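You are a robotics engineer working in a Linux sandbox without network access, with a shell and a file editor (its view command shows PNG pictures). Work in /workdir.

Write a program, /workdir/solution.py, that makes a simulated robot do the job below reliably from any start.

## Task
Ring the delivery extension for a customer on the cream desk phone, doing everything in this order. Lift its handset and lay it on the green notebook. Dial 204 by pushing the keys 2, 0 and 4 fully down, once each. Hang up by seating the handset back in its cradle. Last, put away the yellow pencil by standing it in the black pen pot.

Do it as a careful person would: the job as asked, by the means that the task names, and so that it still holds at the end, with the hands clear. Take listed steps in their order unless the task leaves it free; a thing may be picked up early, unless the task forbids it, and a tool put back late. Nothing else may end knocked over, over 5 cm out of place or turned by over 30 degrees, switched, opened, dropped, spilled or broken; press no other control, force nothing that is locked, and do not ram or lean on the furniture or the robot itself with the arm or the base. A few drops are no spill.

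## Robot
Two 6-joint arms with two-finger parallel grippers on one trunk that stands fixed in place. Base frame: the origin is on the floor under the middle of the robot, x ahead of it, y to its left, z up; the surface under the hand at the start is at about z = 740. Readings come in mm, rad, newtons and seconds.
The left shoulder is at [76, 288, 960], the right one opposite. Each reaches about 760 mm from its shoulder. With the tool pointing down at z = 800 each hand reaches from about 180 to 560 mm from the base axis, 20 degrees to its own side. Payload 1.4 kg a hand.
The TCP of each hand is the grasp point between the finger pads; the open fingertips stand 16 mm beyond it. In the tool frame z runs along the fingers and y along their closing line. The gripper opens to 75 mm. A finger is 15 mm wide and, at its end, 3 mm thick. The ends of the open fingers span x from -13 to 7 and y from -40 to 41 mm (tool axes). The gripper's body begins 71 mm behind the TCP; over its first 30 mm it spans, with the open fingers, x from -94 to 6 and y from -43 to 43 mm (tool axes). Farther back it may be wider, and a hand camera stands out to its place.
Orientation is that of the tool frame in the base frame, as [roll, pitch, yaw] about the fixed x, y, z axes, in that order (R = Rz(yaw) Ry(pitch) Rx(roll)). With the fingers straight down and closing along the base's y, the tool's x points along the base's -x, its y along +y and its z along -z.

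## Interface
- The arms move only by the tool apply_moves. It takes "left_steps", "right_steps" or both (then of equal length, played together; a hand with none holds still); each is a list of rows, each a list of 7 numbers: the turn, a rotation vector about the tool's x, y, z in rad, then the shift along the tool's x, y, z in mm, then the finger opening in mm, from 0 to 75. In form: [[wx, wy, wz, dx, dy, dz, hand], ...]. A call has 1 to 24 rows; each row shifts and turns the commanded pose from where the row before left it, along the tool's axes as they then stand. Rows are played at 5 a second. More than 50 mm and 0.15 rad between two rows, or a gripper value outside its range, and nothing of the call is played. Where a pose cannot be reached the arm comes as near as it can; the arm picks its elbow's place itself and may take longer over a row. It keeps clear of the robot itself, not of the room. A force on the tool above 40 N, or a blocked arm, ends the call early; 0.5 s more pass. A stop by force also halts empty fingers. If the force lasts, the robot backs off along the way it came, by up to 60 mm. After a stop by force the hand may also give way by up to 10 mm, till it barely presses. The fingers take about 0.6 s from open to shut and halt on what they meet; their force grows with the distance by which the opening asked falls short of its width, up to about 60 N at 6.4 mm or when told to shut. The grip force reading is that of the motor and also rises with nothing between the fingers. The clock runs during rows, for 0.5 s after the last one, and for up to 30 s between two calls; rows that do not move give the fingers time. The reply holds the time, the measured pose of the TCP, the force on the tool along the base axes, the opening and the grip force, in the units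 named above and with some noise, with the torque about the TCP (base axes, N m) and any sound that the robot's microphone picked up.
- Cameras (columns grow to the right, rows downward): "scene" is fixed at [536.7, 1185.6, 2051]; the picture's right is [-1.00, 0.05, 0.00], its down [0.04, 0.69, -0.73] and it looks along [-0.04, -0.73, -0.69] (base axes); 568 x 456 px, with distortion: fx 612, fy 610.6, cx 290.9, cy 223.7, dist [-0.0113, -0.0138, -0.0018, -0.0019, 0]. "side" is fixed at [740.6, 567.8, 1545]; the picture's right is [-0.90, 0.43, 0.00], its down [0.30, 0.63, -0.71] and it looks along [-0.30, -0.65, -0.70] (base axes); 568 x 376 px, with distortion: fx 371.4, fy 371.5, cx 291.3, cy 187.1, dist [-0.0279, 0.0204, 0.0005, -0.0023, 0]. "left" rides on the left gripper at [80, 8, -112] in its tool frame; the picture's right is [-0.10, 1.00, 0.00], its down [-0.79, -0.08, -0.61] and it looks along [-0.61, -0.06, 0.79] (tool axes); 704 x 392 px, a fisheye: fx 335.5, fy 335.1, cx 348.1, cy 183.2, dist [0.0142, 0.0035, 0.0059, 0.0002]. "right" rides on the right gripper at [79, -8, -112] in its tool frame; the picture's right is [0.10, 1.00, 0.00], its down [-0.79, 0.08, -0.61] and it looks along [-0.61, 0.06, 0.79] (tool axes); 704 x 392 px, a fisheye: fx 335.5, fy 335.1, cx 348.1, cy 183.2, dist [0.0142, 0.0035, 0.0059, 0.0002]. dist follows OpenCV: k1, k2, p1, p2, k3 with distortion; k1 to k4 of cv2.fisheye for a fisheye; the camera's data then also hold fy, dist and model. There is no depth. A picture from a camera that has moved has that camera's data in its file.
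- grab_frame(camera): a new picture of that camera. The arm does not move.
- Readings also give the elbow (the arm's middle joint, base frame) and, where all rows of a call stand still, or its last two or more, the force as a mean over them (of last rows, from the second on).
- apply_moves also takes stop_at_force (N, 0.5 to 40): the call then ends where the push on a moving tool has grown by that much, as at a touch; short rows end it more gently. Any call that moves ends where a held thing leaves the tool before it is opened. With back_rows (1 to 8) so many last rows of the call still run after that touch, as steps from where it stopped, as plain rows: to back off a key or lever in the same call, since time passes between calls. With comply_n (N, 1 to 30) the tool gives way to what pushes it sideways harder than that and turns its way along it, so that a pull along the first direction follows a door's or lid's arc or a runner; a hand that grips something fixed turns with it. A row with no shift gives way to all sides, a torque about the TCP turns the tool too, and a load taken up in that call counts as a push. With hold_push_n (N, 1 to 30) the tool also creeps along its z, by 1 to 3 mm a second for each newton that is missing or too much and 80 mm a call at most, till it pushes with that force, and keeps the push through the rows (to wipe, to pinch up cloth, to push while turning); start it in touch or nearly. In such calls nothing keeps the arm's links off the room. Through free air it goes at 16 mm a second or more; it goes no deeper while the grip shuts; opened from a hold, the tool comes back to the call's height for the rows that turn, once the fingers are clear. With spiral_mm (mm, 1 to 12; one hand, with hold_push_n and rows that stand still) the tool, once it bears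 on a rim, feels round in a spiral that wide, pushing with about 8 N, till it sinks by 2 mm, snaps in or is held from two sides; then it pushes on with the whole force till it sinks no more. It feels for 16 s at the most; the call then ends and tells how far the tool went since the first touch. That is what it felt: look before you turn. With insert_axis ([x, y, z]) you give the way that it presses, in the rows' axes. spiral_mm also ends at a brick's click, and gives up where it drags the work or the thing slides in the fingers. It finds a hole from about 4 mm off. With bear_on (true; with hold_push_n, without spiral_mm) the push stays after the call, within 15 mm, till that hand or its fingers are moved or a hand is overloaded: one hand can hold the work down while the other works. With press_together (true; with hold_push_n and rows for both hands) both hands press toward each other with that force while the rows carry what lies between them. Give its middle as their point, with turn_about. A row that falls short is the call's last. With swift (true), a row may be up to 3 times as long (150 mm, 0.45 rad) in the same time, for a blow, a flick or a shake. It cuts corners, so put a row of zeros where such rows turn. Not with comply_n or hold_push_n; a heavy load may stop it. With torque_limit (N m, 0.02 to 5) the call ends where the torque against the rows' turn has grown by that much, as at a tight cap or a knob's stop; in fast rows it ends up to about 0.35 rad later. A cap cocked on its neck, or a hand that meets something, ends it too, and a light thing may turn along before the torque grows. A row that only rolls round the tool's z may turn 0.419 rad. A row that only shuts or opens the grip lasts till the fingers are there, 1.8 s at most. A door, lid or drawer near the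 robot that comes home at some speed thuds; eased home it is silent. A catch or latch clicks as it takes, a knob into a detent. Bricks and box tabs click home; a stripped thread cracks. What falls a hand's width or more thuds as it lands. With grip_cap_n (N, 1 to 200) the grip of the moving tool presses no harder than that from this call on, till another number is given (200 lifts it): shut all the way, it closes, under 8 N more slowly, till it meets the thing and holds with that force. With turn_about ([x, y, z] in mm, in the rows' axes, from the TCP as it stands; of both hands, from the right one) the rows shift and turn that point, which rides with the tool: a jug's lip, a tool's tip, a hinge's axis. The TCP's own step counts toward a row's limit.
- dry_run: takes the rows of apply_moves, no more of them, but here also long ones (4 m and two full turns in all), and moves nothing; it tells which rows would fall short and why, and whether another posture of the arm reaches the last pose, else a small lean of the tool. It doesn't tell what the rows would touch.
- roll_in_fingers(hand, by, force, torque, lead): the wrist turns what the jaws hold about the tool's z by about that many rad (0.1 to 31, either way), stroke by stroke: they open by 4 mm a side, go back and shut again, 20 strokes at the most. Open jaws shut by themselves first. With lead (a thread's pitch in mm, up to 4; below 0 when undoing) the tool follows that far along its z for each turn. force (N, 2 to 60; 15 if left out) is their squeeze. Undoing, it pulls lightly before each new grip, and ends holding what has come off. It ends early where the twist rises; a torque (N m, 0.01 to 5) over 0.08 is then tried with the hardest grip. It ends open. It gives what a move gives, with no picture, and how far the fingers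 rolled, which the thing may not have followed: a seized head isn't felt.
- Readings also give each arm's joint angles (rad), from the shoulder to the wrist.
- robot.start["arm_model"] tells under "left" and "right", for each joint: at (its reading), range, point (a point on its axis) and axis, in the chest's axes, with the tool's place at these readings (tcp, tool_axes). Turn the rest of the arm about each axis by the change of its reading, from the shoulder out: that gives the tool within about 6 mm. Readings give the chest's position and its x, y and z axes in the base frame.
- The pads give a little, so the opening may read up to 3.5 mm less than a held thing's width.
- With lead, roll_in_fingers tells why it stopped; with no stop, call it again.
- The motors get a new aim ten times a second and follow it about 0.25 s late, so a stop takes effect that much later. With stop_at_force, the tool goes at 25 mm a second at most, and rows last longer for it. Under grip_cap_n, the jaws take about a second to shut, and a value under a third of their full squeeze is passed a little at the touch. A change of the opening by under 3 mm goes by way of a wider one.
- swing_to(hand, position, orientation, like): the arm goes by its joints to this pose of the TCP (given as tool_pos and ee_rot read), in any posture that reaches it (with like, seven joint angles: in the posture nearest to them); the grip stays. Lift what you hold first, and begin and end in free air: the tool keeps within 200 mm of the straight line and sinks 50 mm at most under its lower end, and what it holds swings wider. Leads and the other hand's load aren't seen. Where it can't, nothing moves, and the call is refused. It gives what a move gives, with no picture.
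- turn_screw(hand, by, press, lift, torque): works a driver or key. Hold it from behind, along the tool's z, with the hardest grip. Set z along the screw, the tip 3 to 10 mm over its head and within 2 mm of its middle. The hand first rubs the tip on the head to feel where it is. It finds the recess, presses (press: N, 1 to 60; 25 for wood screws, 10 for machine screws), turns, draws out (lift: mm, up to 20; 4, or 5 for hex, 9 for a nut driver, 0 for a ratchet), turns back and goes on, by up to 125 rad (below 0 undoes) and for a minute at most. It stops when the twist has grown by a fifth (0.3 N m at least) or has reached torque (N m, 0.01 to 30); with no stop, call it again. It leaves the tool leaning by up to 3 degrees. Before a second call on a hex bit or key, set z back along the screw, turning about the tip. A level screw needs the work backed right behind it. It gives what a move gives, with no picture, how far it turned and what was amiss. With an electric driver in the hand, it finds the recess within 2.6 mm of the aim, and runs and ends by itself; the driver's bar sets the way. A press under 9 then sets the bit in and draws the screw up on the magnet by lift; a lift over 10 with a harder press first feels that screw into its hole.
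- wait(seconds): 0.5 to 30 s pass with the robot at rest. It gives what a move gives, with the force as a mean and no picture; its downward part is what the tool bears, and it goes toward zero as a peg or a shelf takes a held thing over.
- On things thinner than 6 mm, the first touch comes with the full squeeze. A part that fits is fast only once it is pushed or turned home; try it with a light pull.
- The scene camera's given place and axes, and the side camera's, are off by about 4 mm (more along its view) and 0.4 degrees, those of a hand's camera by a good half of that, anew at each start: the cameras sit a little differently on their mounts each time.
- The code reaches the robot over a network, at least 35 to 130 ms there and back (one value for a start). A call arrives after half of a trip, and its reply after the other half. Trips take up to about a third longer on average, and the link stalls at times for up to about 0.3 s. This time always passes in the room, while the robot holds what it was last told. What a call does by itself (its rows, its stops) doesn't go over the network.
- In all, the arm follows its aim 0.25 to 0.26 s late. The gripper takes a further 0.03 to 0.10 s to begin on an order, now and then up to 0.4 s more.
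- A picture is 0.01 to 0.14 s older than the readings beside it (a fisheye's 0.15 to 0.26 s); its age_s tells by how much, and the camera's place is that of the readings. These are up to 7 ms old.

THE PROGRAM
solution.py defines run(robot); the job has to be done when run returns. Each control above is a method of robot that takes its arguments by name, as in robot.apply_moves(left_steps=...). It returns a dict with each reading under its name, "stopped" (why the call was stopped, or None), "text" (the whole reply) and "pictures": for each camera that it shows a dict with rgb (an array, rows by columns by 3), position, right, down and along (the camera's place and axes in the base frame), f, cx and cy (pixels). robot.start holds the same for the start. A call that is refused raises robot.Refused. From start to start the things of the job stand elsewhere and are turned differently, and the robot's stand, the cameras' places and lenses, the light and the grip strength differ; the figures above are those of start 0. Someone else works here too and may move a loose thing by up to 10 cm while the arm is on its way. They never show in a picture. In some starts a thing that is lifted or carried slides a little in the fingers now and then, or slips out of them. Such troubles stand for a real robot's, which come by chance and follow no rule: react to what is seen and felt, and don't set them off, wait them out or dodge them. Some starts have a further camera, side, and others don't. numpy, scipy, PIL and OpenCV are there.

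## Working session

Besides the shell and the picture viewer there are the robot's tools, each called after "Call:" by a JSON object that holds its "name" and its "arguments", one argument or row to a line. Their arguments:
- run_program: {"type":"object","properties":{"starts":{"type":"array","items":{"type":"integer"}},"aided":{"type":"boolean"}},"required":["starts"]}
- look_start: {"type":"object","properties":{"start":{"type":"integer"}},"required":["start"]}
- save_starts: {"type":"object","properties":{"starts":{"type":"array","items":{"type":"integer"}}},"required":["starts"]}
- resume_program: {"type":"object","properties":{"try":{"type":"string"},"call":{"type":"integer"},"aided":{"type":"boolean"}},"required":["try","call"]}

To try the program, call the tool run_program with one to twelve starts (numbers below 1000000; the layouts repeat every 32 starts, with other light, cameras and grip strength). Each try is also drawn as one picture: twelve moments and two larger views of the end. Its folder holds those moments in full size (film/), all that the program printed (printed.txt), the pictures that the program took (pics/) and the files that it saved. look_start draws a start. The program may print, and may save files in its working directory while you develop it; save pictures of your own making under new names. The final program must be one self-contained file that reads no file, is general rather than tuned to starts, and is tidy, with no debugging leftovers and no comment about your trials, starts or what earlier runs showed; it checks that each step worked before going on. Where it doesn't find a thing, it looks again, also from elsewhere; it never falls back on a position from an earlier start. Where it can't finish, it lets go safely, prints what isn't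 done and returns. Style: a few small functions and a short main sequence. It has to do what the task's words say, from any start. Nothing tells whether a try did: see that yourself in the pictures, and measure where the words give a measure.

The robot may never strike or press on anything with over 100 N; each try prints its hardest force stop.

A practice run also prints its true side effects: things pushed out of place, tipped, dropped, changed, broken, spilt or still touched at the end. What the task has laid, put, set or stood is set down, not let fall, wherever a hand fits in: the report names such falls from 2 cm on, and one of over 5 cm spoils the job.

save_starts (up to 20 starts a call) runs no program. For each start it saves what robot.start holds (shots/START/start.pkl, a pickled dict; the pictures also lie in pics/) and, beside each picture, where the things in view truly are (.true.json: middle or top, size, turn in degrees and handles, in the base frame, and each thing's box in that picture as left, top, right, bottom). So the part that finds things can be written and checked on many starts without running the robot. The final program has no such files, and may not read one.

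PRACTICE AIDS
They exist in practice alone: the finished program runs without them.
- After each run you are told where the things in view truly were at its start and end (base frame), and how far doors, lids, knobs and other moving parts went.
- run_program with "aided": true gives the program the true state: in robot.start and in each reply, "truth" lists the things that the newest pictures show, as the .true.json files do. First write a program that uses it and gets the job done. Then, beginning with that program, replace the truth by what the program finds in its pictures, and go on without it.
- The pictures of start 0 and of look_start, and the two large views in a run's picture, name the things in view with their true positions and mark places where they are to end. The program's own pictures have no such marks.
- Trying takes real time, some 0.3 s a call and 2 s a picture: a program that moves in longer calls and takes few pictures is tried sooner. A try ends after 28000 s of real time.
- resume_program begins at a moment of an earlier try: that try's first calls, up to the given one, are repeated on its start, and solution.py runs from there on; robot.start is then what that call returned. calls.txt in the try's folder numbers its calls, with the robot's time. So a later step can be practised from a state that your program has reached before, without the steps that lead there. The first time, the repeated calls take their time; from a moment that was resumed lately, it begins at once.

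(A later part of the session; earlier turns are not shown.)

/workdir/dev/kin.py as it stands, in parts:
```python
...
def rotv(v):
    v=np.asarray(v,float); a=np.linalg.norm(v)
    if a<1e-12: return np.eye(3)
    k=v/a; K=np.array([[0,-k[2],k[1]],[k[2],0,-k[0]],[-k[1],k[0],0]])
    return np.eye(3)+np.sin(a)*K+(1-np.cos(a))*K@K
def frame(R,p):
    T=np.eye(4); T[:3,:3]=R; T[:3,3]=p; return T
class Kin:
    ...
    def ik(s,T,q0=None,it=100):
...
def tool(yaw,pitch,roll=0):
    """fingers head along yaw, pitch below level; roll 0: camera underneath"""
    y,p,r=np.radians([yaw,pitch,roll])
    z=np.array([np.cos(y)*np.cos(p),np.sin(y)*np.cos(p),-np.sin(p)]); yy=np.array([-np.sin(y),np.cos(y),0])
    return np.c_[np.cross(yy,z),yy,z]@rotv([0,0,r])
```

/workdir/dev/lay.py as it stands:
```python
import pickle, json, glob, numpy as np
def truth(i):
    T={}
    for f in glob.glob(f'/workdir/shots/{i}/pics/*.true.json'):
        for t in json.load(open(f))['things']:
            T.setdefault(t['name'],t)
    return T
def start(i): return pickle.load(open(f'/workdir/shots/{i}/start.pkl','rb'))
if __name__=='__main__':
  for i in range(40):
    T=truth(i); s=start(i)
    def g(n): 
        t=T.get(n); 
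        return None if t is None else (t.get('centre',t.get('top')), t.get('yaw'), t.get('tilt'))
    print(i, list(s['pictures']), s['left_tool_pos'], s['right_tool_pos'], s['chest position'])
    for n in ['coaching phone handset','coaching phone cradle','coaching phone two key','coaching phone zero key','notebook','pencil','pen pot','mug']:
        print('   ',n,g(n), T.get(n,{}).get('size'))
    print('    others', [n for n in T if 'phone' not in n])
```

```bash
cd /workdir/dev; cat > reach2.py <<'E'
from lay import *; from kin import *
np.set_printoptions(precision=2,suppress=True,linewidth=160)
s=start(0); K={h:Kin(s,h) for h in ['left','right']}
keys=np.array([[-6,-103,824],[-41,-103,781],[-18,-82,810]])
for c,yaw in [((681,139),0),((681,89),0),((681,39),0),((681,-11),0),((731,89),0),((731,39),0),((731,-11),0),((489,474),45)]:
    Rz=rotv([0,0,np.radians(yaw)])
    P=keys@Rz.T+[*c,0]
    for h in K:
      for roll in [0,90,-90]:
        out=[]
        for pitch in [10,20,25,30,35,40]:
            R=tool(yaw,pitch,roll)
            r=[K[h].ik(frame(R,p-12*R[:,2])) for p in P]
            e=max(x[1] for x in r); q=min(x[0][2] for x in r)
            out.append(f'{pitch}:{q:.2f}' if e<1 else f'{pitch}:-({e:.0f})')
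        print(c,h,roll,' '.join(out))
E
python3 reach2.py
```

```text
(681, 139) left 0 10:1.42 20:1.31 25:1.22 30:1.10 35:0.95 40:0.72
(681, 139) left 90 10:1.24 20:1.20 25:1.15 30:1.06 35:0.95 40:0.78
(681, 139) left -90 10:1.55 20:1.53 25:1.49 30:1.43 35:1.35 40:1.24
(681, 139) right 0 10:1.05 20:0.91 25:0.77 30:0.52 35:-(9) 40:-(20)
(681, 139) right 90 10:1.27 20:1.25 25:1.20 30:1.12 35:1.02 40:0.88
(681, 139) right -90 10:0.67 20:0.58 25:0.39 30:-(6) 35:-(16) 40:-(24)
(681, 89) left 0 10:1.22 20:1.08 25:0.97 30:0.81 35:0.53 40:-(10)
(681, 89) left 90 10:0.97 20:0.91 25:0.82 30:0.69 35:0.41 40:-(9)
(681, 89) left -90 10:1.40 20:1.37 25:1.32 30:1.25 35:1.15 40:1.03
(681, 89) right 0 10:1.31 20:1.20 25:1.11 30:0.98 35:0.80 40:0.48
(681, 89) right 90 10:1.47 20:1.45 25:1.41 30:1.35 35:1.27 40:1.16
(681, 89) right -90 10:1.07 20:1.04 25:0.98 30:0.88 35:0.73 40:0.47
(681, 39) left 0 10:0.93 20:0.72 25:0.49 30:-(9) 35:-(21) 40:-(32)
(681, 39) left 90 10:0.38 20:-(4) 25:-(10) 30:-(17) 35:-(26) 40:-(35)
(681, 39) left -90 10:1.18 20:1.14 25:1.08 30:0.99 35:0.87 40:0.67
(681, 39) right 0 10:1.50 20:1.41 25:1.32 30:1.22 35:1.08 40:0.90
(681, 39) right 90 10:1.62 20:1.60 25:1.56 30:1.51 35:1.43 40:1.33
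(681, 39) right -90 10:1.32 20:1.30 25:1.25 30:1.18 35:1.09 40:0.96
(681, -11) left 0 10:-(2) 20:-(16) 25:-(25) 30:-(35) 35:-(46) 40:-(56)
(681, -11) left 90 10:-(32) 20:-(34) 25:-(41) 30:-(47) 35:-(54) 40:-(63)
(681, -11) left -90 10:0.88 20:0.81 25:0.71 30:0.52 35:-(5) 40:-(17)
(681, -11) right 0 10:1.64 20:1.55 25:1.47 30:1.38 35:1.26 40:1.11
(681, -11) right 90 10:1.73 20:1.71 25:1.67 30:1.62 35:1.54 40:1.45
(681, -11) right -90 10:1.51 20:1.49 25:1.45 30:1.39 35:1.31 40:1.20
(731, 89) left 0 10:0.78 20:0.47 25:-(8) 30:-(18) 35:-(31) 40:-(43)
(731, 89) left 90 10:-(5) 20:-(12) 25:-(16) 30:-(23) 35:-(33) 40:-(41)
(731, 89) left -90 10:1.05 20:1.00 25:0.92 30:0.81 35:0.62 40:-(3)
(731, 89) right 0 10:0.94 20:0.75 25:0.55 30:-(7) 35:-(19) 40:-(30)
(731, 89) right 90 10:1.15 20:1.12 25:1.06 30:0.97 35:0.83 40:0.61
(731, 89) right -90 10:0.53 20:0.39 25:-(4) 30:-(12) 35:-(20) 40:-(30)
(731, 39) left 0 10:-(11) 20:-(22) 25:-(31) 30:-(41) 35:-(53) 40:-(63)
(731, 39) left 90 10:-(34) 20:-(38) 25:-(43) 30:-(50) 35:-(57) 40:-(66)
(731, 39) left -90 10:0.74 20:0.65 25:0.49 30:-(5) 35:-(16) 40:-(27)
(731, 39) right 0 10:1.18 20:1.04 25:0.92 30:0.73 35:0.24 40:-(14)
(731, 39) right 90 10:1.32 20:1.29 25:1.24 30:1.16 35:1.05 40:0.91
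(731, 39) right -90 10:0.96 20:0.92 25:0.85 30:0.72 35:0.49 40:-(8)
(731, -11) left 0 10:-(40) 20:-(50) 25:-(58) 30:-(67) 35:-(76) 40:-(87)
(731, -11) left 90 10:-(61) 20:-(67) 25:-(71) 30:-(77) 35:-(83) 40:-(89)
(731, -11) left -90 10:-(13) 20:-(17) 25:-(23) 30:-(32) 35:-(41) 40:-(49)
(731, -11) right 0 10:1.34 20:1.21 25:1.11 30:0.97 35:0.78 40:0.38
(731, -11) right 90 10:1.44 20:1.41 25:1.36 30:1.29 35:1.20 40:1.07
(731, -11) right -90 10:1.19 20:1.17 25:1.11 30:1.02 35:0.89 40:0.70
(489, 474) left 0 10:2.18 20:2.12 25:2.07 30:2.00 35:1.93 40:1.84
(489, 474) left 90 10:2.00 20:1.99 25:1.95 30:1.91 35:1.85 40:1.79
(489, 474) left -90 10:-(12) 20:2.30 25:2.28 30:2.24 35:-(7) 40:-(13)
(489, 474) right 0 10:-(85) 20:-(94) 25:-(101) 30:-(112) 35:-(124) 40:-(135)
(489, 474) right 90 10:-(75) 20:-(81) 25:-(86) 30:-(92) 35:-(99) 40:-(106)
(489, 474) right -90 10:-(91) 20:-(95) 25:-(98) 30:-(106) 35:-(111) 40:-(122)
```

```bash
cd /workdir; cat > dev/ex_head.py <<'E'
import pickle, os, time
np.set_printoptions(precision=2,suppress=True,linewidth=160)
LOG=[]
def pose_of(r,h): return frame(Rot.from_euler('xyz',r[h+'_ee_rot']).as_matrix(),r[h+'_tool_pos'])
class Arm:
    def __init__(s,robot,h):
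        s.robot=robot; s.h=h; s.k=Kin(robot.start,h) if 'arm_model' in robot.start else None; s.r=robot.start; s.open=75 if robot.start[h+'_opening']>70 else 0
    @property
    def T(s): return pose_of(s.r,s.h)
    @property
    def q(s): return np.array(s.r[s.h+'_joint angles'])[J]
    def rows(s,rows,tag='',**kw):
        s.r=s.robot.apply_moves(**{s.h+'_steps':[[float(x) for x in r] for r in rows]},**kw)
        LOG.append((tag,s.h,rows,kw,{k:v for k,v in s.r.items() if k!='pictures'}))
        return s.r
    def goto(s,T,step=40,**kw):
        A=s.T; w=Rot.from_matrix(A[:3,:3].T@T[:3,:3]).as_rotvec(); d=T[:3,3]-A[:3,3]
        n=int(max(1,np.ceil(np.linalg.norm(d)/step),np.ceil(np.linalg.norm(w)/0.13)))
        rows=[[*(w/n),*((A[:3,:3]@rotv(w*i/n)).T@d/n),s.open] for i in range(n)]
        for i in range(0,n,24): s.rows(rows[i:i+24],**kw)
        E=s.T
        print(s.h,'goto',T[:3,3],'err',E[:3,3]-T[:3,3],np.degrees(Rot.from_matrix(E[:3,:3]@T[:3,:3].T).as_rotvec()),'F',s.r[s.h+'_wrist_force'],s.r['stopped'],'t',s.r['time'])
    def snap(s,tag,cam=None):
        r=s.robot.grab_frame(camera=cam or s.h)
        LOG.append((tag,cam or s.h,None,None,r)); return r
def save():
    pickle.dump(LOG,open('log.pkl','wb'))
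def thing(r,n):
    t=r['truth']
    if isinstance(t,dict): t=t.get('things',t)
    return [x for x in t if x['name']==n][0]
E
cat > dev/ex1.py <<'E'
def run(robot):
  try:
    print(os.getcwd(), os.listdir('.'), os.path.exists('/workdir/dev'), [a for a in dir(robot) if a[0]!='_'])
    print(robot.start.keys()); print(str(robot.start['truth'])[:300])
    L,R=Arm(robot,'left'),Arm(robot,'right')
    t0=time.time(); r=R.rows([[0,0,0,0,0,0,75]]); print(time.time()-t0, r['text']); print(r.keys(), list(r['pictures']))
    for i in range(3): R.rows([[0,0,0,0,0,0,75]]); print(R.T[:3,3])
    print(robot.dry_run(right_steps=[[0,0,0,0,0,-100,75]]))
    R.rows([[0,0,0,0,0,-40,75]]*3); print(R.T[:3,3])
    for i in range(3): R.rows([[0,0,0,0,0,0,75]]); print(R.T[:3,3])
    print(robot.dry_run(right_steps=[[0,0,0,0,0,0,75]])['text'])
    t0=time.time(); r=R.snap('a'); print(time.time()-t0,r['text'],r.keys())
    H=np.array(thing(robot.start,'coaching phone handset')['centre'])
    key=H+[-20,-103,-52]
    R.open=0
    for back,pitch,roll in [(150,40,90),(100,40,90),(50,40,90),(100,30,0),(60,30,0)]:
        M=tool(0,pitch,roll)
        R.goto(frame(M,key-back*M[:,2])); R.goto(frame(M,key-back*M[:,2]))
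        R.snap('key'); R.snap('scene','scene')
    R.goto(frame(tool(0,60,0),[400,-250,1000]))
    for back,pitch in [(150,20),(100,20),(50,20),(100,40)]:
        M=tool(0,pitch,0)
        L.goto(frame(M,H-back*M[:,2])); L.goto(frame(M,H-back*M[:,2]))
        L.snap('hs'); L.snap('side','side')
  finally: save()
E
cat dev/kin.py dev/ex_head.py dev/ex1.py > solution.py
```

```text
(no output)
```

Call:
{"name": "run_program", "arguments": {
  "starts": [0],
  "aided": true
}}

```text
start 0: the program ran to its end; ended at 33 s after 48 calls; force stops 0; side effects: none; picture: runs/003_start0/film.png
truly, at the start (base frame, mm): coaching phone handset middle [681.0, 89.0, 856.0], turned -90.0 degrees; notebook middle [371.0, 176.0, 746.0], turned 111.0 degrees; coaching phone two key middle [676.0, -14.0, 823.0], slid to 0.0 (shut 0.0, open 2.0); coaching phone zero key middle [641.0, -14.0, 780.0], slid to 0.0 (shut 0.0, open 2.0); coaching phone four key middle [665.0, 7.0, 809.0], slid to 0.0 (shut 0.0, open 2.0); coaching phone cradle top [696.0, 89.0, 844.0], turned -90.0 degrees; pencil middle [350.0, -91.0, 743.0], turned -180.0 degrees; pen pot middle [400.0, -248.0, 787.0], turned 180.0 degrees; ballpoint middle [412.0, -270.0, 805.0], turned -90.0 degrees; ballpoint middle [412.0, -226.0, 805.0], turned -90.0 degrees; sponge middle [560.0, -310.0, 756.0]; mug middle [590.0, -170.0, 787.0], turned 20.0 degrees; ticket card middle [570.0, -480.0, 740.0], turned -87.0 degrees; ink pad middle [714.0, -320.0, 748.0], turned -90.0 degrees; coaching phone speaker key middle [641.0, -69.0, 780.0], slid to 0.0 (shut 0.0, open 2.0); coaching phone mute key middle [658.0, -69.0, 801.0], slid to 0.0 (shut 0.0, open 2.0)
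truly, at the end (base frame, mm): coaching phone handset middle [681.0, 89.0, 856.0], turned -90.0 degrees; notebook middle [371.0, 176.0, 746.0], turned 111.0 degrees; coaching phone two key middle [676.0, -14.0, 823.0], slid to 0.0 (shut 0.0, open 2.0); coaching phone zero key middle [641.0, -14.0, 780.0], slid to 0.0 (shut 0.0, open 2.0); coaching phone four key middle [665.0, 7.0, 809.0], slid to 0.0 (shut 0.0, open 2.0); coaching phone cradle top [696.0, 89.0, 844.0], turned -90.0 degrees; pencil middle [350.0, -91.0, 743.0], turned -180.0 degrees; pen pot middle [400.0, -248.0, 787.0], turned 180.0 degrees; coaching phone mail key middle [676.0, 38.0, 823.0], slid to 0.0 (shut 0.0, open 2.0); coaching phone redial key middle [658.0, 38.0, 801.0], slid to 0.0 (shut 0.0, open 2.0); coaching phone one key middle [676.0, 7.0, 823.0], slid to 0.0 (shut 0.0, open 2.0); coaching phone seven key middle [653.0, 7.0, 795.0], slid to 0.0 (shut 0.0, open 2.0); coaching phone five key middle [665.0, -14.0, 809.0], slid to 0.0 (shut 0.0, open 2.0); coaching phone star key middle [641.0, 7.0, 780.0], slid to 0.0 (shut 0.0, open 2.0); coaching phone middle [703.0, 16.0, 835.0], turned -90.0 degrees; coaching phone eight key middle [653.0, -14.0, 795.0], slid to 0.0 (shut 0.0, open 2.0)
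truly, parts that move: coaching phone two key slides from 0 (shut) to 2 (open) mm: 0 at the start, 0 to 0 on the way, 0 at the end; coaching phone zero key slides from 0 (shut) to 2 (open) mm: 0 at the start, 0 to 0 on the way, 0 at the end; coaching phone four key slides from 0 (shut) to 2 (open) mm: 0 at the start, 0 to 0 on the way, 0 at the end; coaching phone speaker key slides from 0 (shut) to 2 (open) mm: 0 at the start, 0 to 0 on the way, 0 at the end; coaching phone mute key slides from 0 (shut) to 2 (open) mm: 0 at the start, 0 to 0 on the way, 0 at the end; coaching phone hold key slides from 0 (shut) to 2 (open) mm: 0 at the start, 0 to 0 on the way, 0 at the end; coaching phone five key slides from 0 (shut) to 2 (open) mm: 0 at the start, 0 to 0 on the way, 0 at the end; coaching phone star key slides from 0 (shut) to 2 (open) mm: 0 at the start, 0 to 0 on the way, 0 at the end
, 'now': 0.0, 'shut_open': [0.0, 2.0]}, {'name': 'coaching phone mute key', 'centre': [658.0, -69.0, 801.0], 'handles': [[657.0, -69.0, 802.0]], 'moves': 'slides', 'axis': [0.77, 0.0, -0.64], 'now': 0.0, 'shut_open': [0.0, 2.0]}], 'pictures': {}}
[ 403.9 -299.1 1002.3]
[ 404.  -298.7 1002.6]
[ 404.1 -298.6 1002.6]
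[ 404.1 -298.6 1002.6]
every row is in reach
1.925349473953247 taken dict_keys(['stopped', 'text', 'taken', 'truth', 'pictures'])
right goto [546.09 -14.   900.42] err [-13.89  -4.5   -5.42] [-0.23  2.58  0.18] F [-2.5, -3.2, 0.9] None t 10.2
right goto [546.09 -14.   900.42] err [1.71 1.3  1.58] [ 0.52  0.12 -0.39] F [-6.5, -4.6, 0.9] None t 10.9
right goto [584.4  -14.   868.28] err [-0.2   1.1   3.92] [-0.29 -0.63  0.01] F [-6.0, -3.6, 0.5] None t 12.0
right goto [584.4  -14.   868.28] err [ 0.4   1.1  -0.88] [-0.29 -0.17  0.13] F [-3.2, -0.6, 0.3] None t 12.8
right goto [622.7  -14.   836.14] err [2.3  1.5  4.06] [ 0.69 -0.57 -0.11] F [-8.1, -4.1, 2.2] None t 13.9
right goto [622.7  -14.   836.14] err [ 0.    0.1  -0.94] [ 0.17  0.29 -0.1 ] F [-5.4, -2.0, 1.6] None t 14.7
right goto [574.4 -14.  854. ] err [ -0.6  -3.5 -16.8] [-1.23  1.76  0.22] F [1.3, 0.6, -0.4] None t 18.0
right goto [574.4 -14.  854. ] err [-0.4  0.6  2.7] [-0.1 -0.1  0.2] F [4.7, 3.8, -1.5] None t 18.8
right goto [609.04 -14.   834.  ] err [-0.44  3.3  15.4 ] [ 0.99 -1.84 -0.09] F [-7.9, -5.0, 1.8] None t 19.9
right goto [609.04 -14.   834.  ] err [-0.24 -0.8  -2.9 ] [-0.1   0.3  -0.14] F [-5.1, -2.5, 2.5] None t 20.7
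right goto [ 400. -250. 1000.] err [ 2.7  1.1 -7.4] [-0.38  1.41 -0.01] F [-0.1, 0.3, -2.1] None t 23.2
left goto [540.05  89.   907.3 ] err [-0.35 -2.7   5.2 ] [-0.75 -0.2  -0.33] F [-2.6, 0.9, 1.3] None t 25.8
left goto [540.05  89.   907.3 ] err [ 0.15 -1.2  -0.4 ] [ 0.25 -0.02 -0.22] F [-0.6, -1.6, 3.2] None t 26.6
left goto [587.03  89.   890.2 ] err [-2.93  5.1  -4.4 ] [0.77 0.32 0.78] F [-7.0, 3.7, 2.5] None t 27.7
left goto [587.03  89.   890.2 ] err [ 0.87  0.9  -0.  ] [-0.03 -0.19 -0.05] F [-2.0, 2.2, 0.3] None t 28.5
left goto [634.02  89.   873.1 ] err [ 1.58 -1.2   4.3 ] [-0.64 -0.6  -0.  ] F [-6.5, 3.1, 1.4] None t 29.6
left goto [634.02  89.   873.1 ] err [-0.02 -0.6   0.4 ] [-0.01  0.33  0.06] F [-7.9, 3.7, 2.6] None t 30.4
left goto [604.4   89.   920.28] err [ -2.5    0.9  -17.18] [ 1.32  1.39 -0.59] F [-3.1, 1.7, -3.2] None t 31.9
left goto [604.4   89.   920.28] err [-0.3   0.2   0.82] [-0.06 -0.19 -0.05] F [-1.9, 0.8, -2.3] None t 32.6
```

```bash
cd /workdir/runs/003_start0; ls . pics film; cut -c1-600 printed.txt | head -32; head -5 calls.txt
```

```text
.:
calls.txt
film
film.png
log.pkl
pics
printed.txt
solution.py

film:
00_0s.png
01_5s.png
02_10s.png
03_11s.png
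04_13s.png
05_15s.png
06_15s.png
07_19s.png
08_21s.png
09_27s.png
10_32s.png
11_33s.png

pics:
000_left.json
000_left.png
000_right.json
000_right.png
000_scene.json
000_scene.png
000_side.json
000_side.png
012_right.json
012_right.png
016_right.json
016_right.png
017_scene.json
017_scene.png
020_right.json
020_right.png
021_scene.json
021_scene.png
024_right.json
024_right.png
025_scene.json
025_scene.png
028_right.json
028_right.png
029_scene.json
029_scene.png
032_right.json
032_right.png
033_scene.json
033_scene.png
038_left.json
038_left.png
039_side.json
039_side.png
042_left.json
042_left.png
043_side.json
043_side.png
046_left.json
046_left.png
047_side.json
047_side.png
051_left.json
051_left.png
052_side.json
052_side.png
/workdir/runs/003_start0 ['.link', 'solution.py', 'printed.txt', 'pics'] True ['Refused', 'start']
dict_keys(['stopped', 'text', 'time', 'left_tool_pos', 'left_ee_rot', 'left_wrist_force', 'left_torque', 'left_opening', 'left_grip_force', 'left_joint angles', 'left_elbow', 'right_tool_pos', 'right_ee_rot', 'right_wrist_force', 'right_torque', 'right_opening', 'right_grip_force', 'right_joint angles', 'right_elbow', 'chest position', 'chest axes', 'truth', 'pictures', 'arm_model'])
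[{'name': 'coaching phone handset', 'centre': [681.0, 89.0, 856.0], 'size': [48.0, 196.0, 39.0], 'yaw': -90.0, 'tilt': 50, 'foot_top_z': [768.0, 943.0]}, {'name': 'notebook', 'centre': [371.0, 176.0, 746.0], 'size': [155.0, 210.0, 13.0], 'yaw': 111.0, 'tilt': 0, 'foot_top_z': [740.0, 753.0]}, {'name
1.0443706512451172 time: 0.8
left_tool_pos: [238.7, 134.6, 1033.0]
left_ee_rot: [3.133, 0.0, 3.14]
left_wrist_force: [0.9, -0.4, 0.0]
left_mean force: [-0.16, 0.13, 0.03]
left_torque: [-0.02, -0.01, 0.01]
left_opening: 75.1
left_grip_force: 0.0
left_joint angles: [0.644, 0.044, 0.0, 1.571, 1.534, 1.578, 0.642]
left_elbow: [84.9, 281.3, 1224.0]
right_tool_pos: [398.1, -300.0, 883.5]
right_ee_rot: [-3.136, 0.005, -3.133]
right_wrist_force: [-0.9, -0.2, 0.8]
right_mean force: [0.08, 0.44, 0.11]
right_torque: [-0.01, -0.01, -0.05]
right_opening: 75.1
right_grip_force: 0.1
right_joint angles: [0.003, 0.468, 0.0, 1.63, 1.038, 1.576, -0.003]
right_elbow: [198.9, -299.0, 1196.2]
right joints allow a turn about the tool's z of: [2.094, -2.094]
chest position: [0.1, -0.1, 959.9]
chest axes: [[1.0, 0.0, 0.0], [0.0, 1.0, 0.0], [0.0, 0.0, 1.0]]
dict_keys(['stopped', 'text', 'time', 'left_tool_pos', 'left_ee_rot', 'left_wrist_force', 'left_mean force', 'left_torque', 'left_opening', 'left_grip_force', 'left_joint angles', 'left_elbow', 'right_tool_pos', 'right_ee_rot', 'right_wrist_force', 'right_mean force', 'right_torque', 'right_opening', 'right_grip_force', 'right_joint angles', 'right_elbow', "right joints allow a turn about the tool's z of", 'chest position', 'chest axes', 'truth', 'pictures']) []
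[ 398.1 -300.   883.5]
[ 398.1 -300.   883.5]
[ 398.1 -300.   883.5]
{'stopped': None, 'text': 'every row is in reach', 'every row is in reach': '', 'truth': [{'name': 'coaching phone handset', 'centre': [681.0, 89.0, 856.0], 'size': [48.0, 196.0, 39.0], 'yaw': -90.0, 'tilt': 50, 'foot_top_z': [768.0, 943.0]}, {'name': 'notebook', 'centre': [371.0, 176.0, 746.0], 'size': [155.0, 210.0, 13.0], 'yaw': 111.0, 'tilt': 0, 'foot_top_z': [740.0, 753.0]}, {'name': 'coaching phone two key', 'centre': [676.0, -14.0, 823.0], 'handles': [[675.0, -14.0, 824.0]], 'moves': 'slides', 'axis': [0.77, 0.0, -0.64], 'now': 0.0, 'shut_open': [0.0, 2.0]}, {'name': 'coaching phone zer
[ 403.9 -299.1 1002.3]
[ 404.  -298.7 1002.6]
1 0.8 s apply_moves
2 1.6 s apply_moves
3 2.3 s apply_moves
4 3.1 s apply_moves
5 3.2 s dry_run
```

View /workdir/runs/003_start0/film.png

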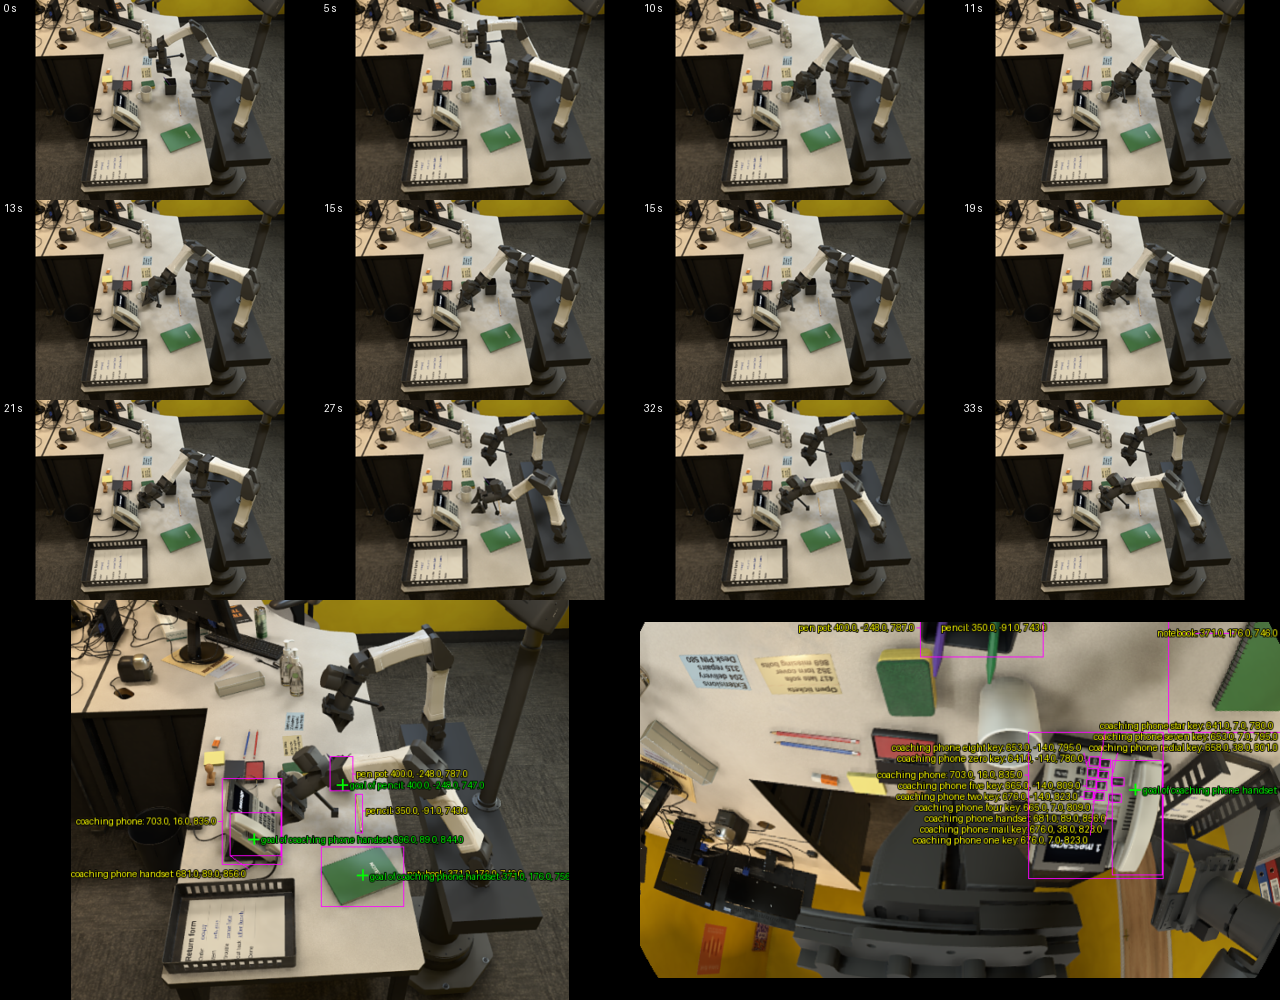

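```bash
cd /workdir; cat > dev/grid.py <<'E'
import sys, cv2, numpy as np
def grid(ims,cols,scale=1.0,labels=None):
    h=max(i.shape[0] for i in ims); w=max(i.shape[1] for i in ims)
    rows=(len(ims)+cols-1)//cols
    G=np.zeros((rows*h,cols*w,3),np.uint8)
    for k,i in enumerate(ims):
        if i.ndim==2: i=np.dstack([i]*3)
        i=np.ascontiguousarray(i).copy()
        if labels: cv2.putText(i,str(labels[k]),(4,18),0,0.6,(0,0,255),2)
        G[k//cols*h:k//cols*h+i.shape[0],k%cols*w:k%cols*w+i.shape[1]]=i
    return cv2.resize(G,None,fx=scale,fy=scale,interpolation=cv2.INTER_AREA if scale<1 else cv2.INTER_CUBIC)
if __name__=='__main__':
    cols=int(sys.argv[1]); sc=float(sys.argv[2]); fs=sys.argv[3:]
    cv2.imwrite('/workdir/dev/g.png',grid([cv2.imread(f) for f in fs],cols,sc,[f.split('/')[-1][:-4] for f in fs]))
E
cd runs/003_start0/pics; python3 /workdir/dev/grid.py 2 1.2 020_right.png 024_right.png 032_right.png 038_left.png 046_left.png 051_left.png
```

```text
(no output)
```

View /workdir/dev/g.png

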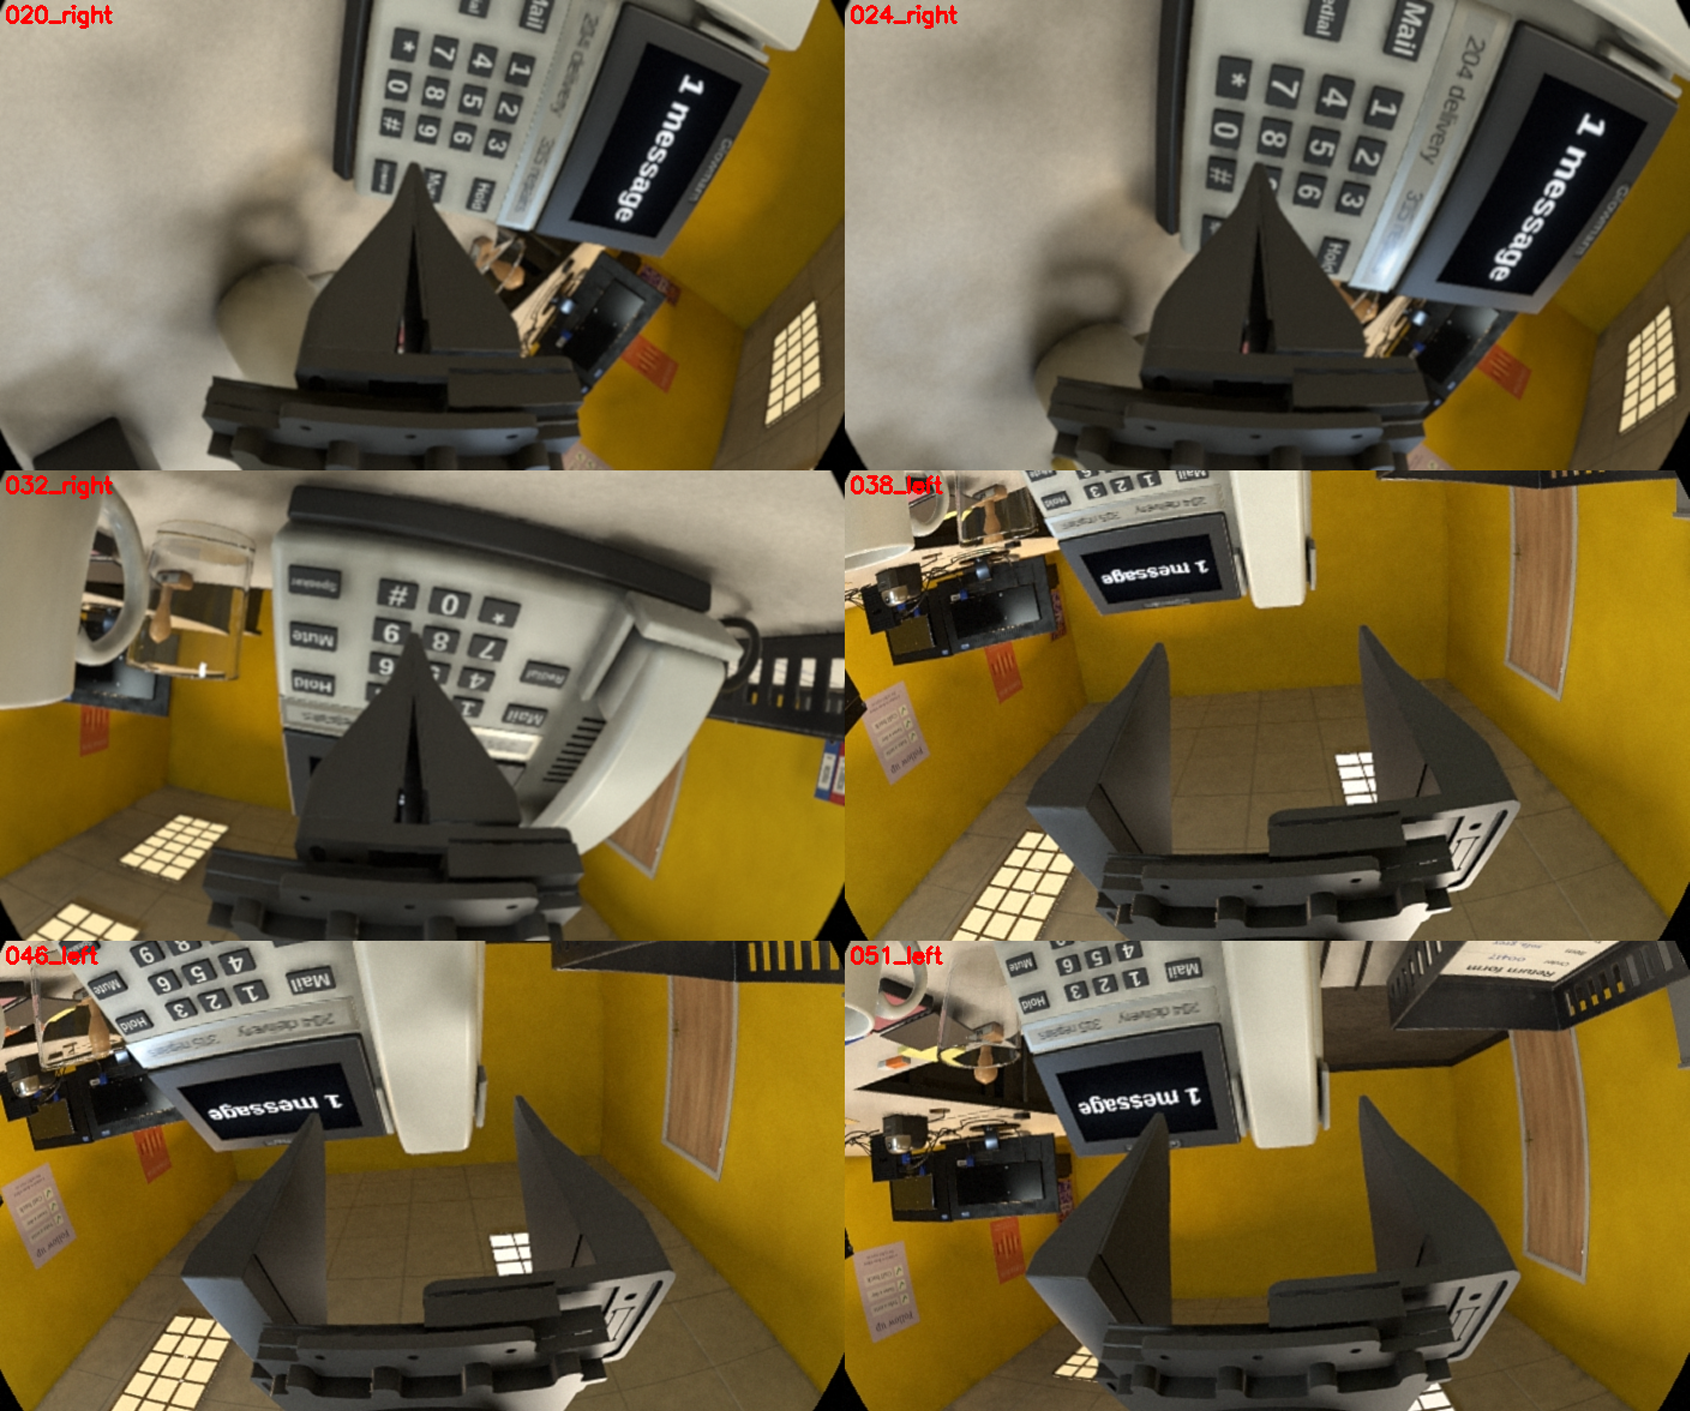

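```bash
cd /workdir/dev; cat > cam.py <<'E'
import json, cv2, numpy as np
from kin import *
class View:
    def __init__(s,p):
        s.p=p; s.rgb=p['rgb']; 
        s.T=frame(Rot.from_matrix(np.c_[p['right'],p['down'],p['along']]).as_matrix(),p['position'])
        s.gray=cv2.cvtColor(s.rgb,cv2.COLOR_RGB2GRAY).astype(np.float32)
    def pix(s,C):
        p=s.p; d=p['dist']; x,y,z=np.moveaxis(C,-1,0)
        if p['model']=='fisheye':
            r=np.hypot(x,y)+1e-9; t=np.arctan2(r,z); t2=t*t
            k=t*(1+t2*(d[0]+t2*(d[1]+t2*(d[2]+t2*d[3]))))/r; a,b=x*k,y*k
        else:
            x=x/z;y=y/z;r2=x*x+y*y; k=1+r2*(d[0]+r2*(d[1]+r2*d[4]))
            a=x*k+2*d[2]*x*y+d[3]*(r2+2*x*x); b=y*k+d[2]*(r2+2*y*y)+2*d[3]*x*y
        return np.stack([p['f']*a+p['cx'],p['fy']*b+p['cy']],-1)
    def project(s,P,T=None):
        T=s.T if T is None else T
        return s.pix((P-T[:3,3])@T[:3,:3])
    def rays(s,uv):
        p=s.p; K=np.array([[p['f'],0,p['cx']],[0,p['fy'],p['cy']],[0,0,1]]); uv=np.array(uv,float).reshape(-1,1,2)
        f=cv2.fisheye.undistortPoints if p['model']=='fisheye' else cv2.undistortPoints
        n=f(uv,K,np.array(p['dist'],float)).reshape(-1,2); r=np.c_[n,np.ones(len(n))]
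        return r/np.linalg.norm(r,axis=1)[:,None]
def load(path):
    p=json.load(open(path+'.json')); p['rgb']=cv2.imread(path+'.png')[...,::-1].copy(); return View(p)
def inv(T): return np.linalg.inv(T)
def app(T,P): return np.asarray(P)@T[:3,:3].T+T[:3,3]
def twist(x): return frame(rotv(x[:3]),x[3:])
def phone_from_handset(c,yaw):
    a=np.radians(50); R=rotv([0,0,np.radians(yaw)])@np.array([[0,-1,0],[np.cos(a),0,np.sin(a)],[-np.sin(a),0,np.cos(a)]]).T
    return frame(R,np.array(c)+rotv([0,0,np.radians(yaw)])@np.array([663.4-681,-103,810-856]))
def rect(v,M,x0,x1,y0,y1,k=4,z=0):
    """M: plane frame in camera frame"""
    X,Y=np.meshgrid(np.arange(x0,x1,1/k),np.arange(y1,y0,-1/k))
    uv=v.pix(app(M,np.dstack([X,Y,0*X+z]))).astype(np.float32)
    return cv2.remap(v.rgb,uv[...,0],uv[...,1],cv2.INTER_CUBIC)
E
cat > p1.py <<'E'
from cam import *; from grid import grid
np.set_printoptions(precision=2,suppress=True,linewidth=160)
PH=phone_from_handset([681,89,856],0)
D='/workdir/runs/003_start0/pics/'
KEY={c:(21*(i%3-1),18.5*(1-i//3),0) for i,c in enumerate('123456789*0#')}; KEY.update(M=(-52,18.5,0),H=(55,18.5,0))
man={'020_right':{'1':(520,70),'2':(508,106),'3':(497,142),'4':(482,59),'5':(472,98),'6':(463,135),'7':(445,52),'8':(435,92),'9':(428,129),'*':(405,45),'0':(397,85),'#':(391,122)},
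'024_right':{'1':(1383,107),'2':(1367,154),'3':(1351,198),'4':(1335,96),'5':(1322,145),'6':(1309,191),'7':(1284,86),'8':(1274,137),'*':(1234,77),'0':(1227,128),'#':(1221,174)},
'046_left':{'1':(251,993),'2':(215,1000),'3':(180,1007),'4':(237,966),'5':(199,973),'6':(162,981),'M':(309,981),'H':(133,1024)}}
ims=[]
for n,m in man.items():
    v=load(D+n); uv=np.array(list(m.values()))/1.2%[704,392]; P=np.array([KEY[k] for k in m],float)
    M0=inv(v.T)@PH
    r=least_squares(lambda x:(v.pix(app(M0@twist(x),P))-uv).ravel(),np.zeros(6))
    M=M0@twist(r.x); print(n,np.abs(r.fun).max(),np.degrees(r.x[:3]),r.x[3:])
    ims.append(rect(v,M,-140,90,-70,170,3)[...,::-1])
cv2.imwrite('g.png',grid(ims,3))
E
python3 p1.py
```

```text
020_right 1.2016728983456133 [ 2.19  3.58 -4.07] [-13.4   19.18  22.04]
024_right 0.8989145861726797 [ 3.56  0.33 -3.97] [-11.05  14.64  20.86]
046_left 1.9487587761972804 [-7.26 -1.14 -1.53] [ -3.57  -6.1  -22.64]
```

View /workdir/dev/g.png

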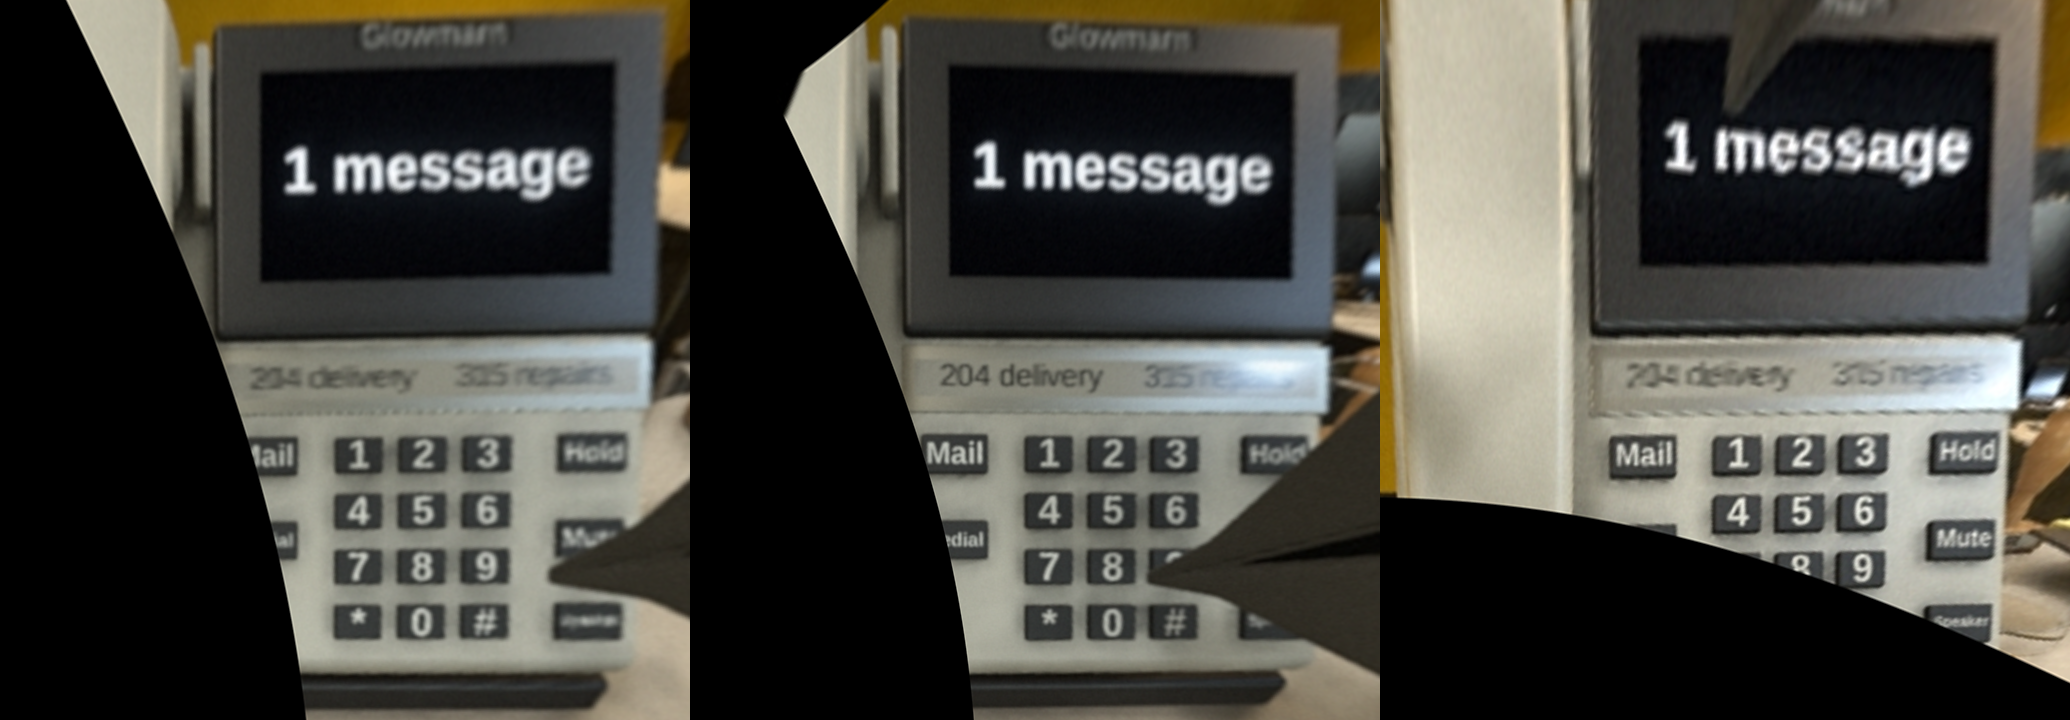

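```bash
cd /workdir; cat > dev/ex2.py <<'E'
def cam_in_tool(robot,h):
    p=robot.start['pictures'][h]
    return np.linalg.inv(pose_of(robot.start,h))@frame(np.c_[p['right'],p['down'],p['along']],p['position'])
def aim(C,target,M,dist,up=8):
    """tool pose with attitude M whose camera has target at dist, a little above the picture's middle"""
    d=M@C[:3,:3]@np.array([0,-np.sin(np.radians(up)),np.cos(np.radians(up))])
    return frame(M,target-dist*d-M@C[:3,3])
def run(robot):
  try:
    L,R=Arm(robot,'left'),Arm(robot,'right')
    CL,CR=cam_in_tool(robot,'left'),cam_in_tool(robot,'right')
    R.rows([[0,0,0,0,0,-40,75]]*3)
    H=np.array(thing(robot.start,'coaching phone handset')['centre'])
    mid=H+[10,-70,-10]
    def go(A,T,tag,cams=None):
        q,e=A.k.ik(T,A.q)
        if e>1: print('skip',tag,T[:3,3],e); return
        A.goto(T); A.goto(T); A.rows([[0,0,0,0,0,0,A.open]]*2)
        for c in cams or [A.h]: A.snap(tag,c)
    for yaw,pitch,roll,dist in [(0,80,0,300),(0,65,0,260),(-25,65,0,260),(-50,65,0,260),(-70,60,0,260),(-20,55,-60,260),(0,40,-90,260),(10,60,0,240)]:
        go(L,aim(CL,mid,tool(yaw,pitch,roll),dist),'phone')
    L.goto(frame(tool(0,70,0),[330,250,1020]))
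    for yaw,pitch,roll,dist in [(0,80,0,300),(25,65,0,260),(50,65,0,280),(70,70,0,280),(50,45,90,260),(30,30,90,260),(20,55,0,250)]:
        go(R,aim(CR,mid,tool(yaw,pitch,roll),dist),'phone')
    # the left gripper, seen by the right camera
    G=np.array([430,60,960.])
    go(R,aim(CR,G+[0,0,25],tool(85,38,0),230),'prep',['scene'])
    for op in [75,0]:
        L.open=op
        for roll in [0,45,90,-90] if op else [-90,-45,0,90]:
            go(L,frame(tool(0,85,roll),G),'finger',['right','left'] if roll==0 else ['right'])
  finally: save()
E
cat dev/kin.py dev/ex_head.py dev/ex2.py > solution.py; cd dev; python3 - <<'E'
exec(open('/workdir/solution.py').read())
from lay import *
class Rb: start=start(0)
r=Rb(); CL,CR=cam_in_tool(r,'left'),cam_in_tool(r,'right'); print(CL,CR)
mid=np.array([691,19,846])
for yaw,pitch,roll,dist in [(0,80,0,300),(0,65,0,260),(-25,65,0,260),(-50,65,0,260),(-70,60,0,260),(-20,55,-60,260),(0,40,-90,260),(10,60,0,240)]:
    T=aim(CL,mid,tool(yaw,pitch,roll),dist); print(T[:3,3],(T@CL)[:3,3],Kin(r.start,'left').ik(T))
for yaw,pitch,roll,dist in [(0,80,0,300),(25,65,0,260),(50,65,0,280),(70,70,0,280),(50,45,90,260),(30,30,90,260),(20,55,0,250)]:
    T=aim(CR,mid,tool(yaw,pitch,roll),dist); print(T[:3,3],(T@CR)[:3,3],Kin(r.start,'right').ik(T))
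T=aim(CR,np.array([430,60,985.]),tool(85,38,0),230); print(T[:3,3],(T@CR)[:3,3],Kin(r.start,'right').ik(T))
for roll in [0,45,90,-90]: print(Kin(r.start,'left').ik(frame(tool(0,85,roll),[430,60,960])))
E
```

```text
[[  -0.1    -0.79   -0.61   79.51]
 [   1.     -0.08   -0.06    7.63]
 [   0.     -0.61    0.79 -111.84]
 [   0.      0.      0.      1.  ]] [[   0.1    -0.79   -0.61   79.49]
 [   1.      0.08    0.06   -7.8 ]
 [   0.     -0.61    0.79 -111.86]
 [   0.      0.      0.      1.  ]]
[597.86  26.04 980.67] [ 500.13   33.68 1077.  ] (array([0.46, 1.04, 0.4 , 1.38, 1.65, 0.45]), np.float64(96.66902648385322))
[598.73  24.09 928.81] [479.4   31.72 996.57] (array([0.5 , 1.09, 0.46, 1.12, 1.77, 0.45]), np.float64(38.258266062123916))
[609.52  62.61 928.81] [504.6  119.95 996.57] (array([ 0.41,  1.08,  0.47,  1.09,  1.56, -0.03]), np.float64(28.84750280818347))
[635.59  92.95 928.81] [564.73 189.27 996.57] (array([ 0.32,  1.3 ,  0.03,  1.34,  1.35, -0.5 ]), np.float64(44.637225280862175))
[661.87 113.9  920.45] [626.37 233.76 977.55] (array([ 0.24,  1.14,  0.41,  1.16,  1.15, -0.88]), np.float64(58.08899383241623))
[593.89  12.23 922.95] [475.67 -13.95 987.96] (array([0.44, 0.92, 0.83, 0.78, 1.62, 1.12]), np.float64(0.009231674668312782))
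[600.37 -29.63 915.41] [ 509.79 -109.14  981.45] (array([0.61, 0.79, 1.3 , 0.27, 2.02, 1.99]), np.float64(0.025622471615545164))
[609.62   8.82 910.33] [485.41  -5.33 967.43] (array([0.53, 1.12, 0.49, 1.03, 1.9 , 0.62]), np.float64(35.968952253811096))
[598.02  12.46 980.81] [ 500.32    4.66 1077.16] (array([0.51, 1.04, 0.43, 1.33, 1.65, 0.51]), np.float64(108.30024727222367))
[609.43 -24.15 928.96] [504.59 -81.64 996.74] (array([0.47, 1.11, 0.43, 1.09, 1.58, 0.03]), np.float64(41.20358350977761))
[625.58 -67.65 940.55] [ 554.86 -164.07 1008.34] (array([ 0.37,  1.09,  0.43,  1.15,  1.37, -0.46]), np.float64(47.13703988645062))
[662.12 -76.67 949.64] [ 630.82 -185.48 1027.57] (array([ 0.34,  1.09,  0.43,  1.23,  1.31, -0.83]), np.float64(91.45891858581523))
[599.89 -14.18 923.43] [484.61 -27.9  997.01] (array([0.32, 0.9 , 1.02, 0.52, 1.19, 1.16]), np.float64(0.00483844135858779))
[579.16  10.4  899.06] [452.14  28.85 948.23] (array([ 0.45,  0.7 ,  1.71, -0.32,  1.51,  1.53]), np.float64(0.001124953709664522))
[602.07 -17.79 907.4 ] [483.26 -69.33 953.43] (array([0.49, 1.24, 0.24, 1.05, 1.65, 0.12]), np.float64(1.5762991105797894))
[ 425.33  -30.08 1012.66] [ 421.15 -167.32 1018.88] (array([ 0.44,  0.31,  1.5 ,  0.76,  0.82, -0.82]), np.float64(0.005348300814707024))
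(array([0.54, 0.84, 0.69, 1.53, 1.62, 0.54]), np.float64(0.005240565453988246))
(array([ 0.61,  0.9 ,  0.59,  1.54,  1.62, -0.18]), np.float64(12.29441214445804))
(array([ 0.67,  0.76,  0.85,  1.46,  1.63, -0.9 ]), np.float64(0.0068394930158549964))
(array([0.5 , 0.51, 1.27, 1.29, 1.61, 2.06]), np.float64(2.774372837221682))
```

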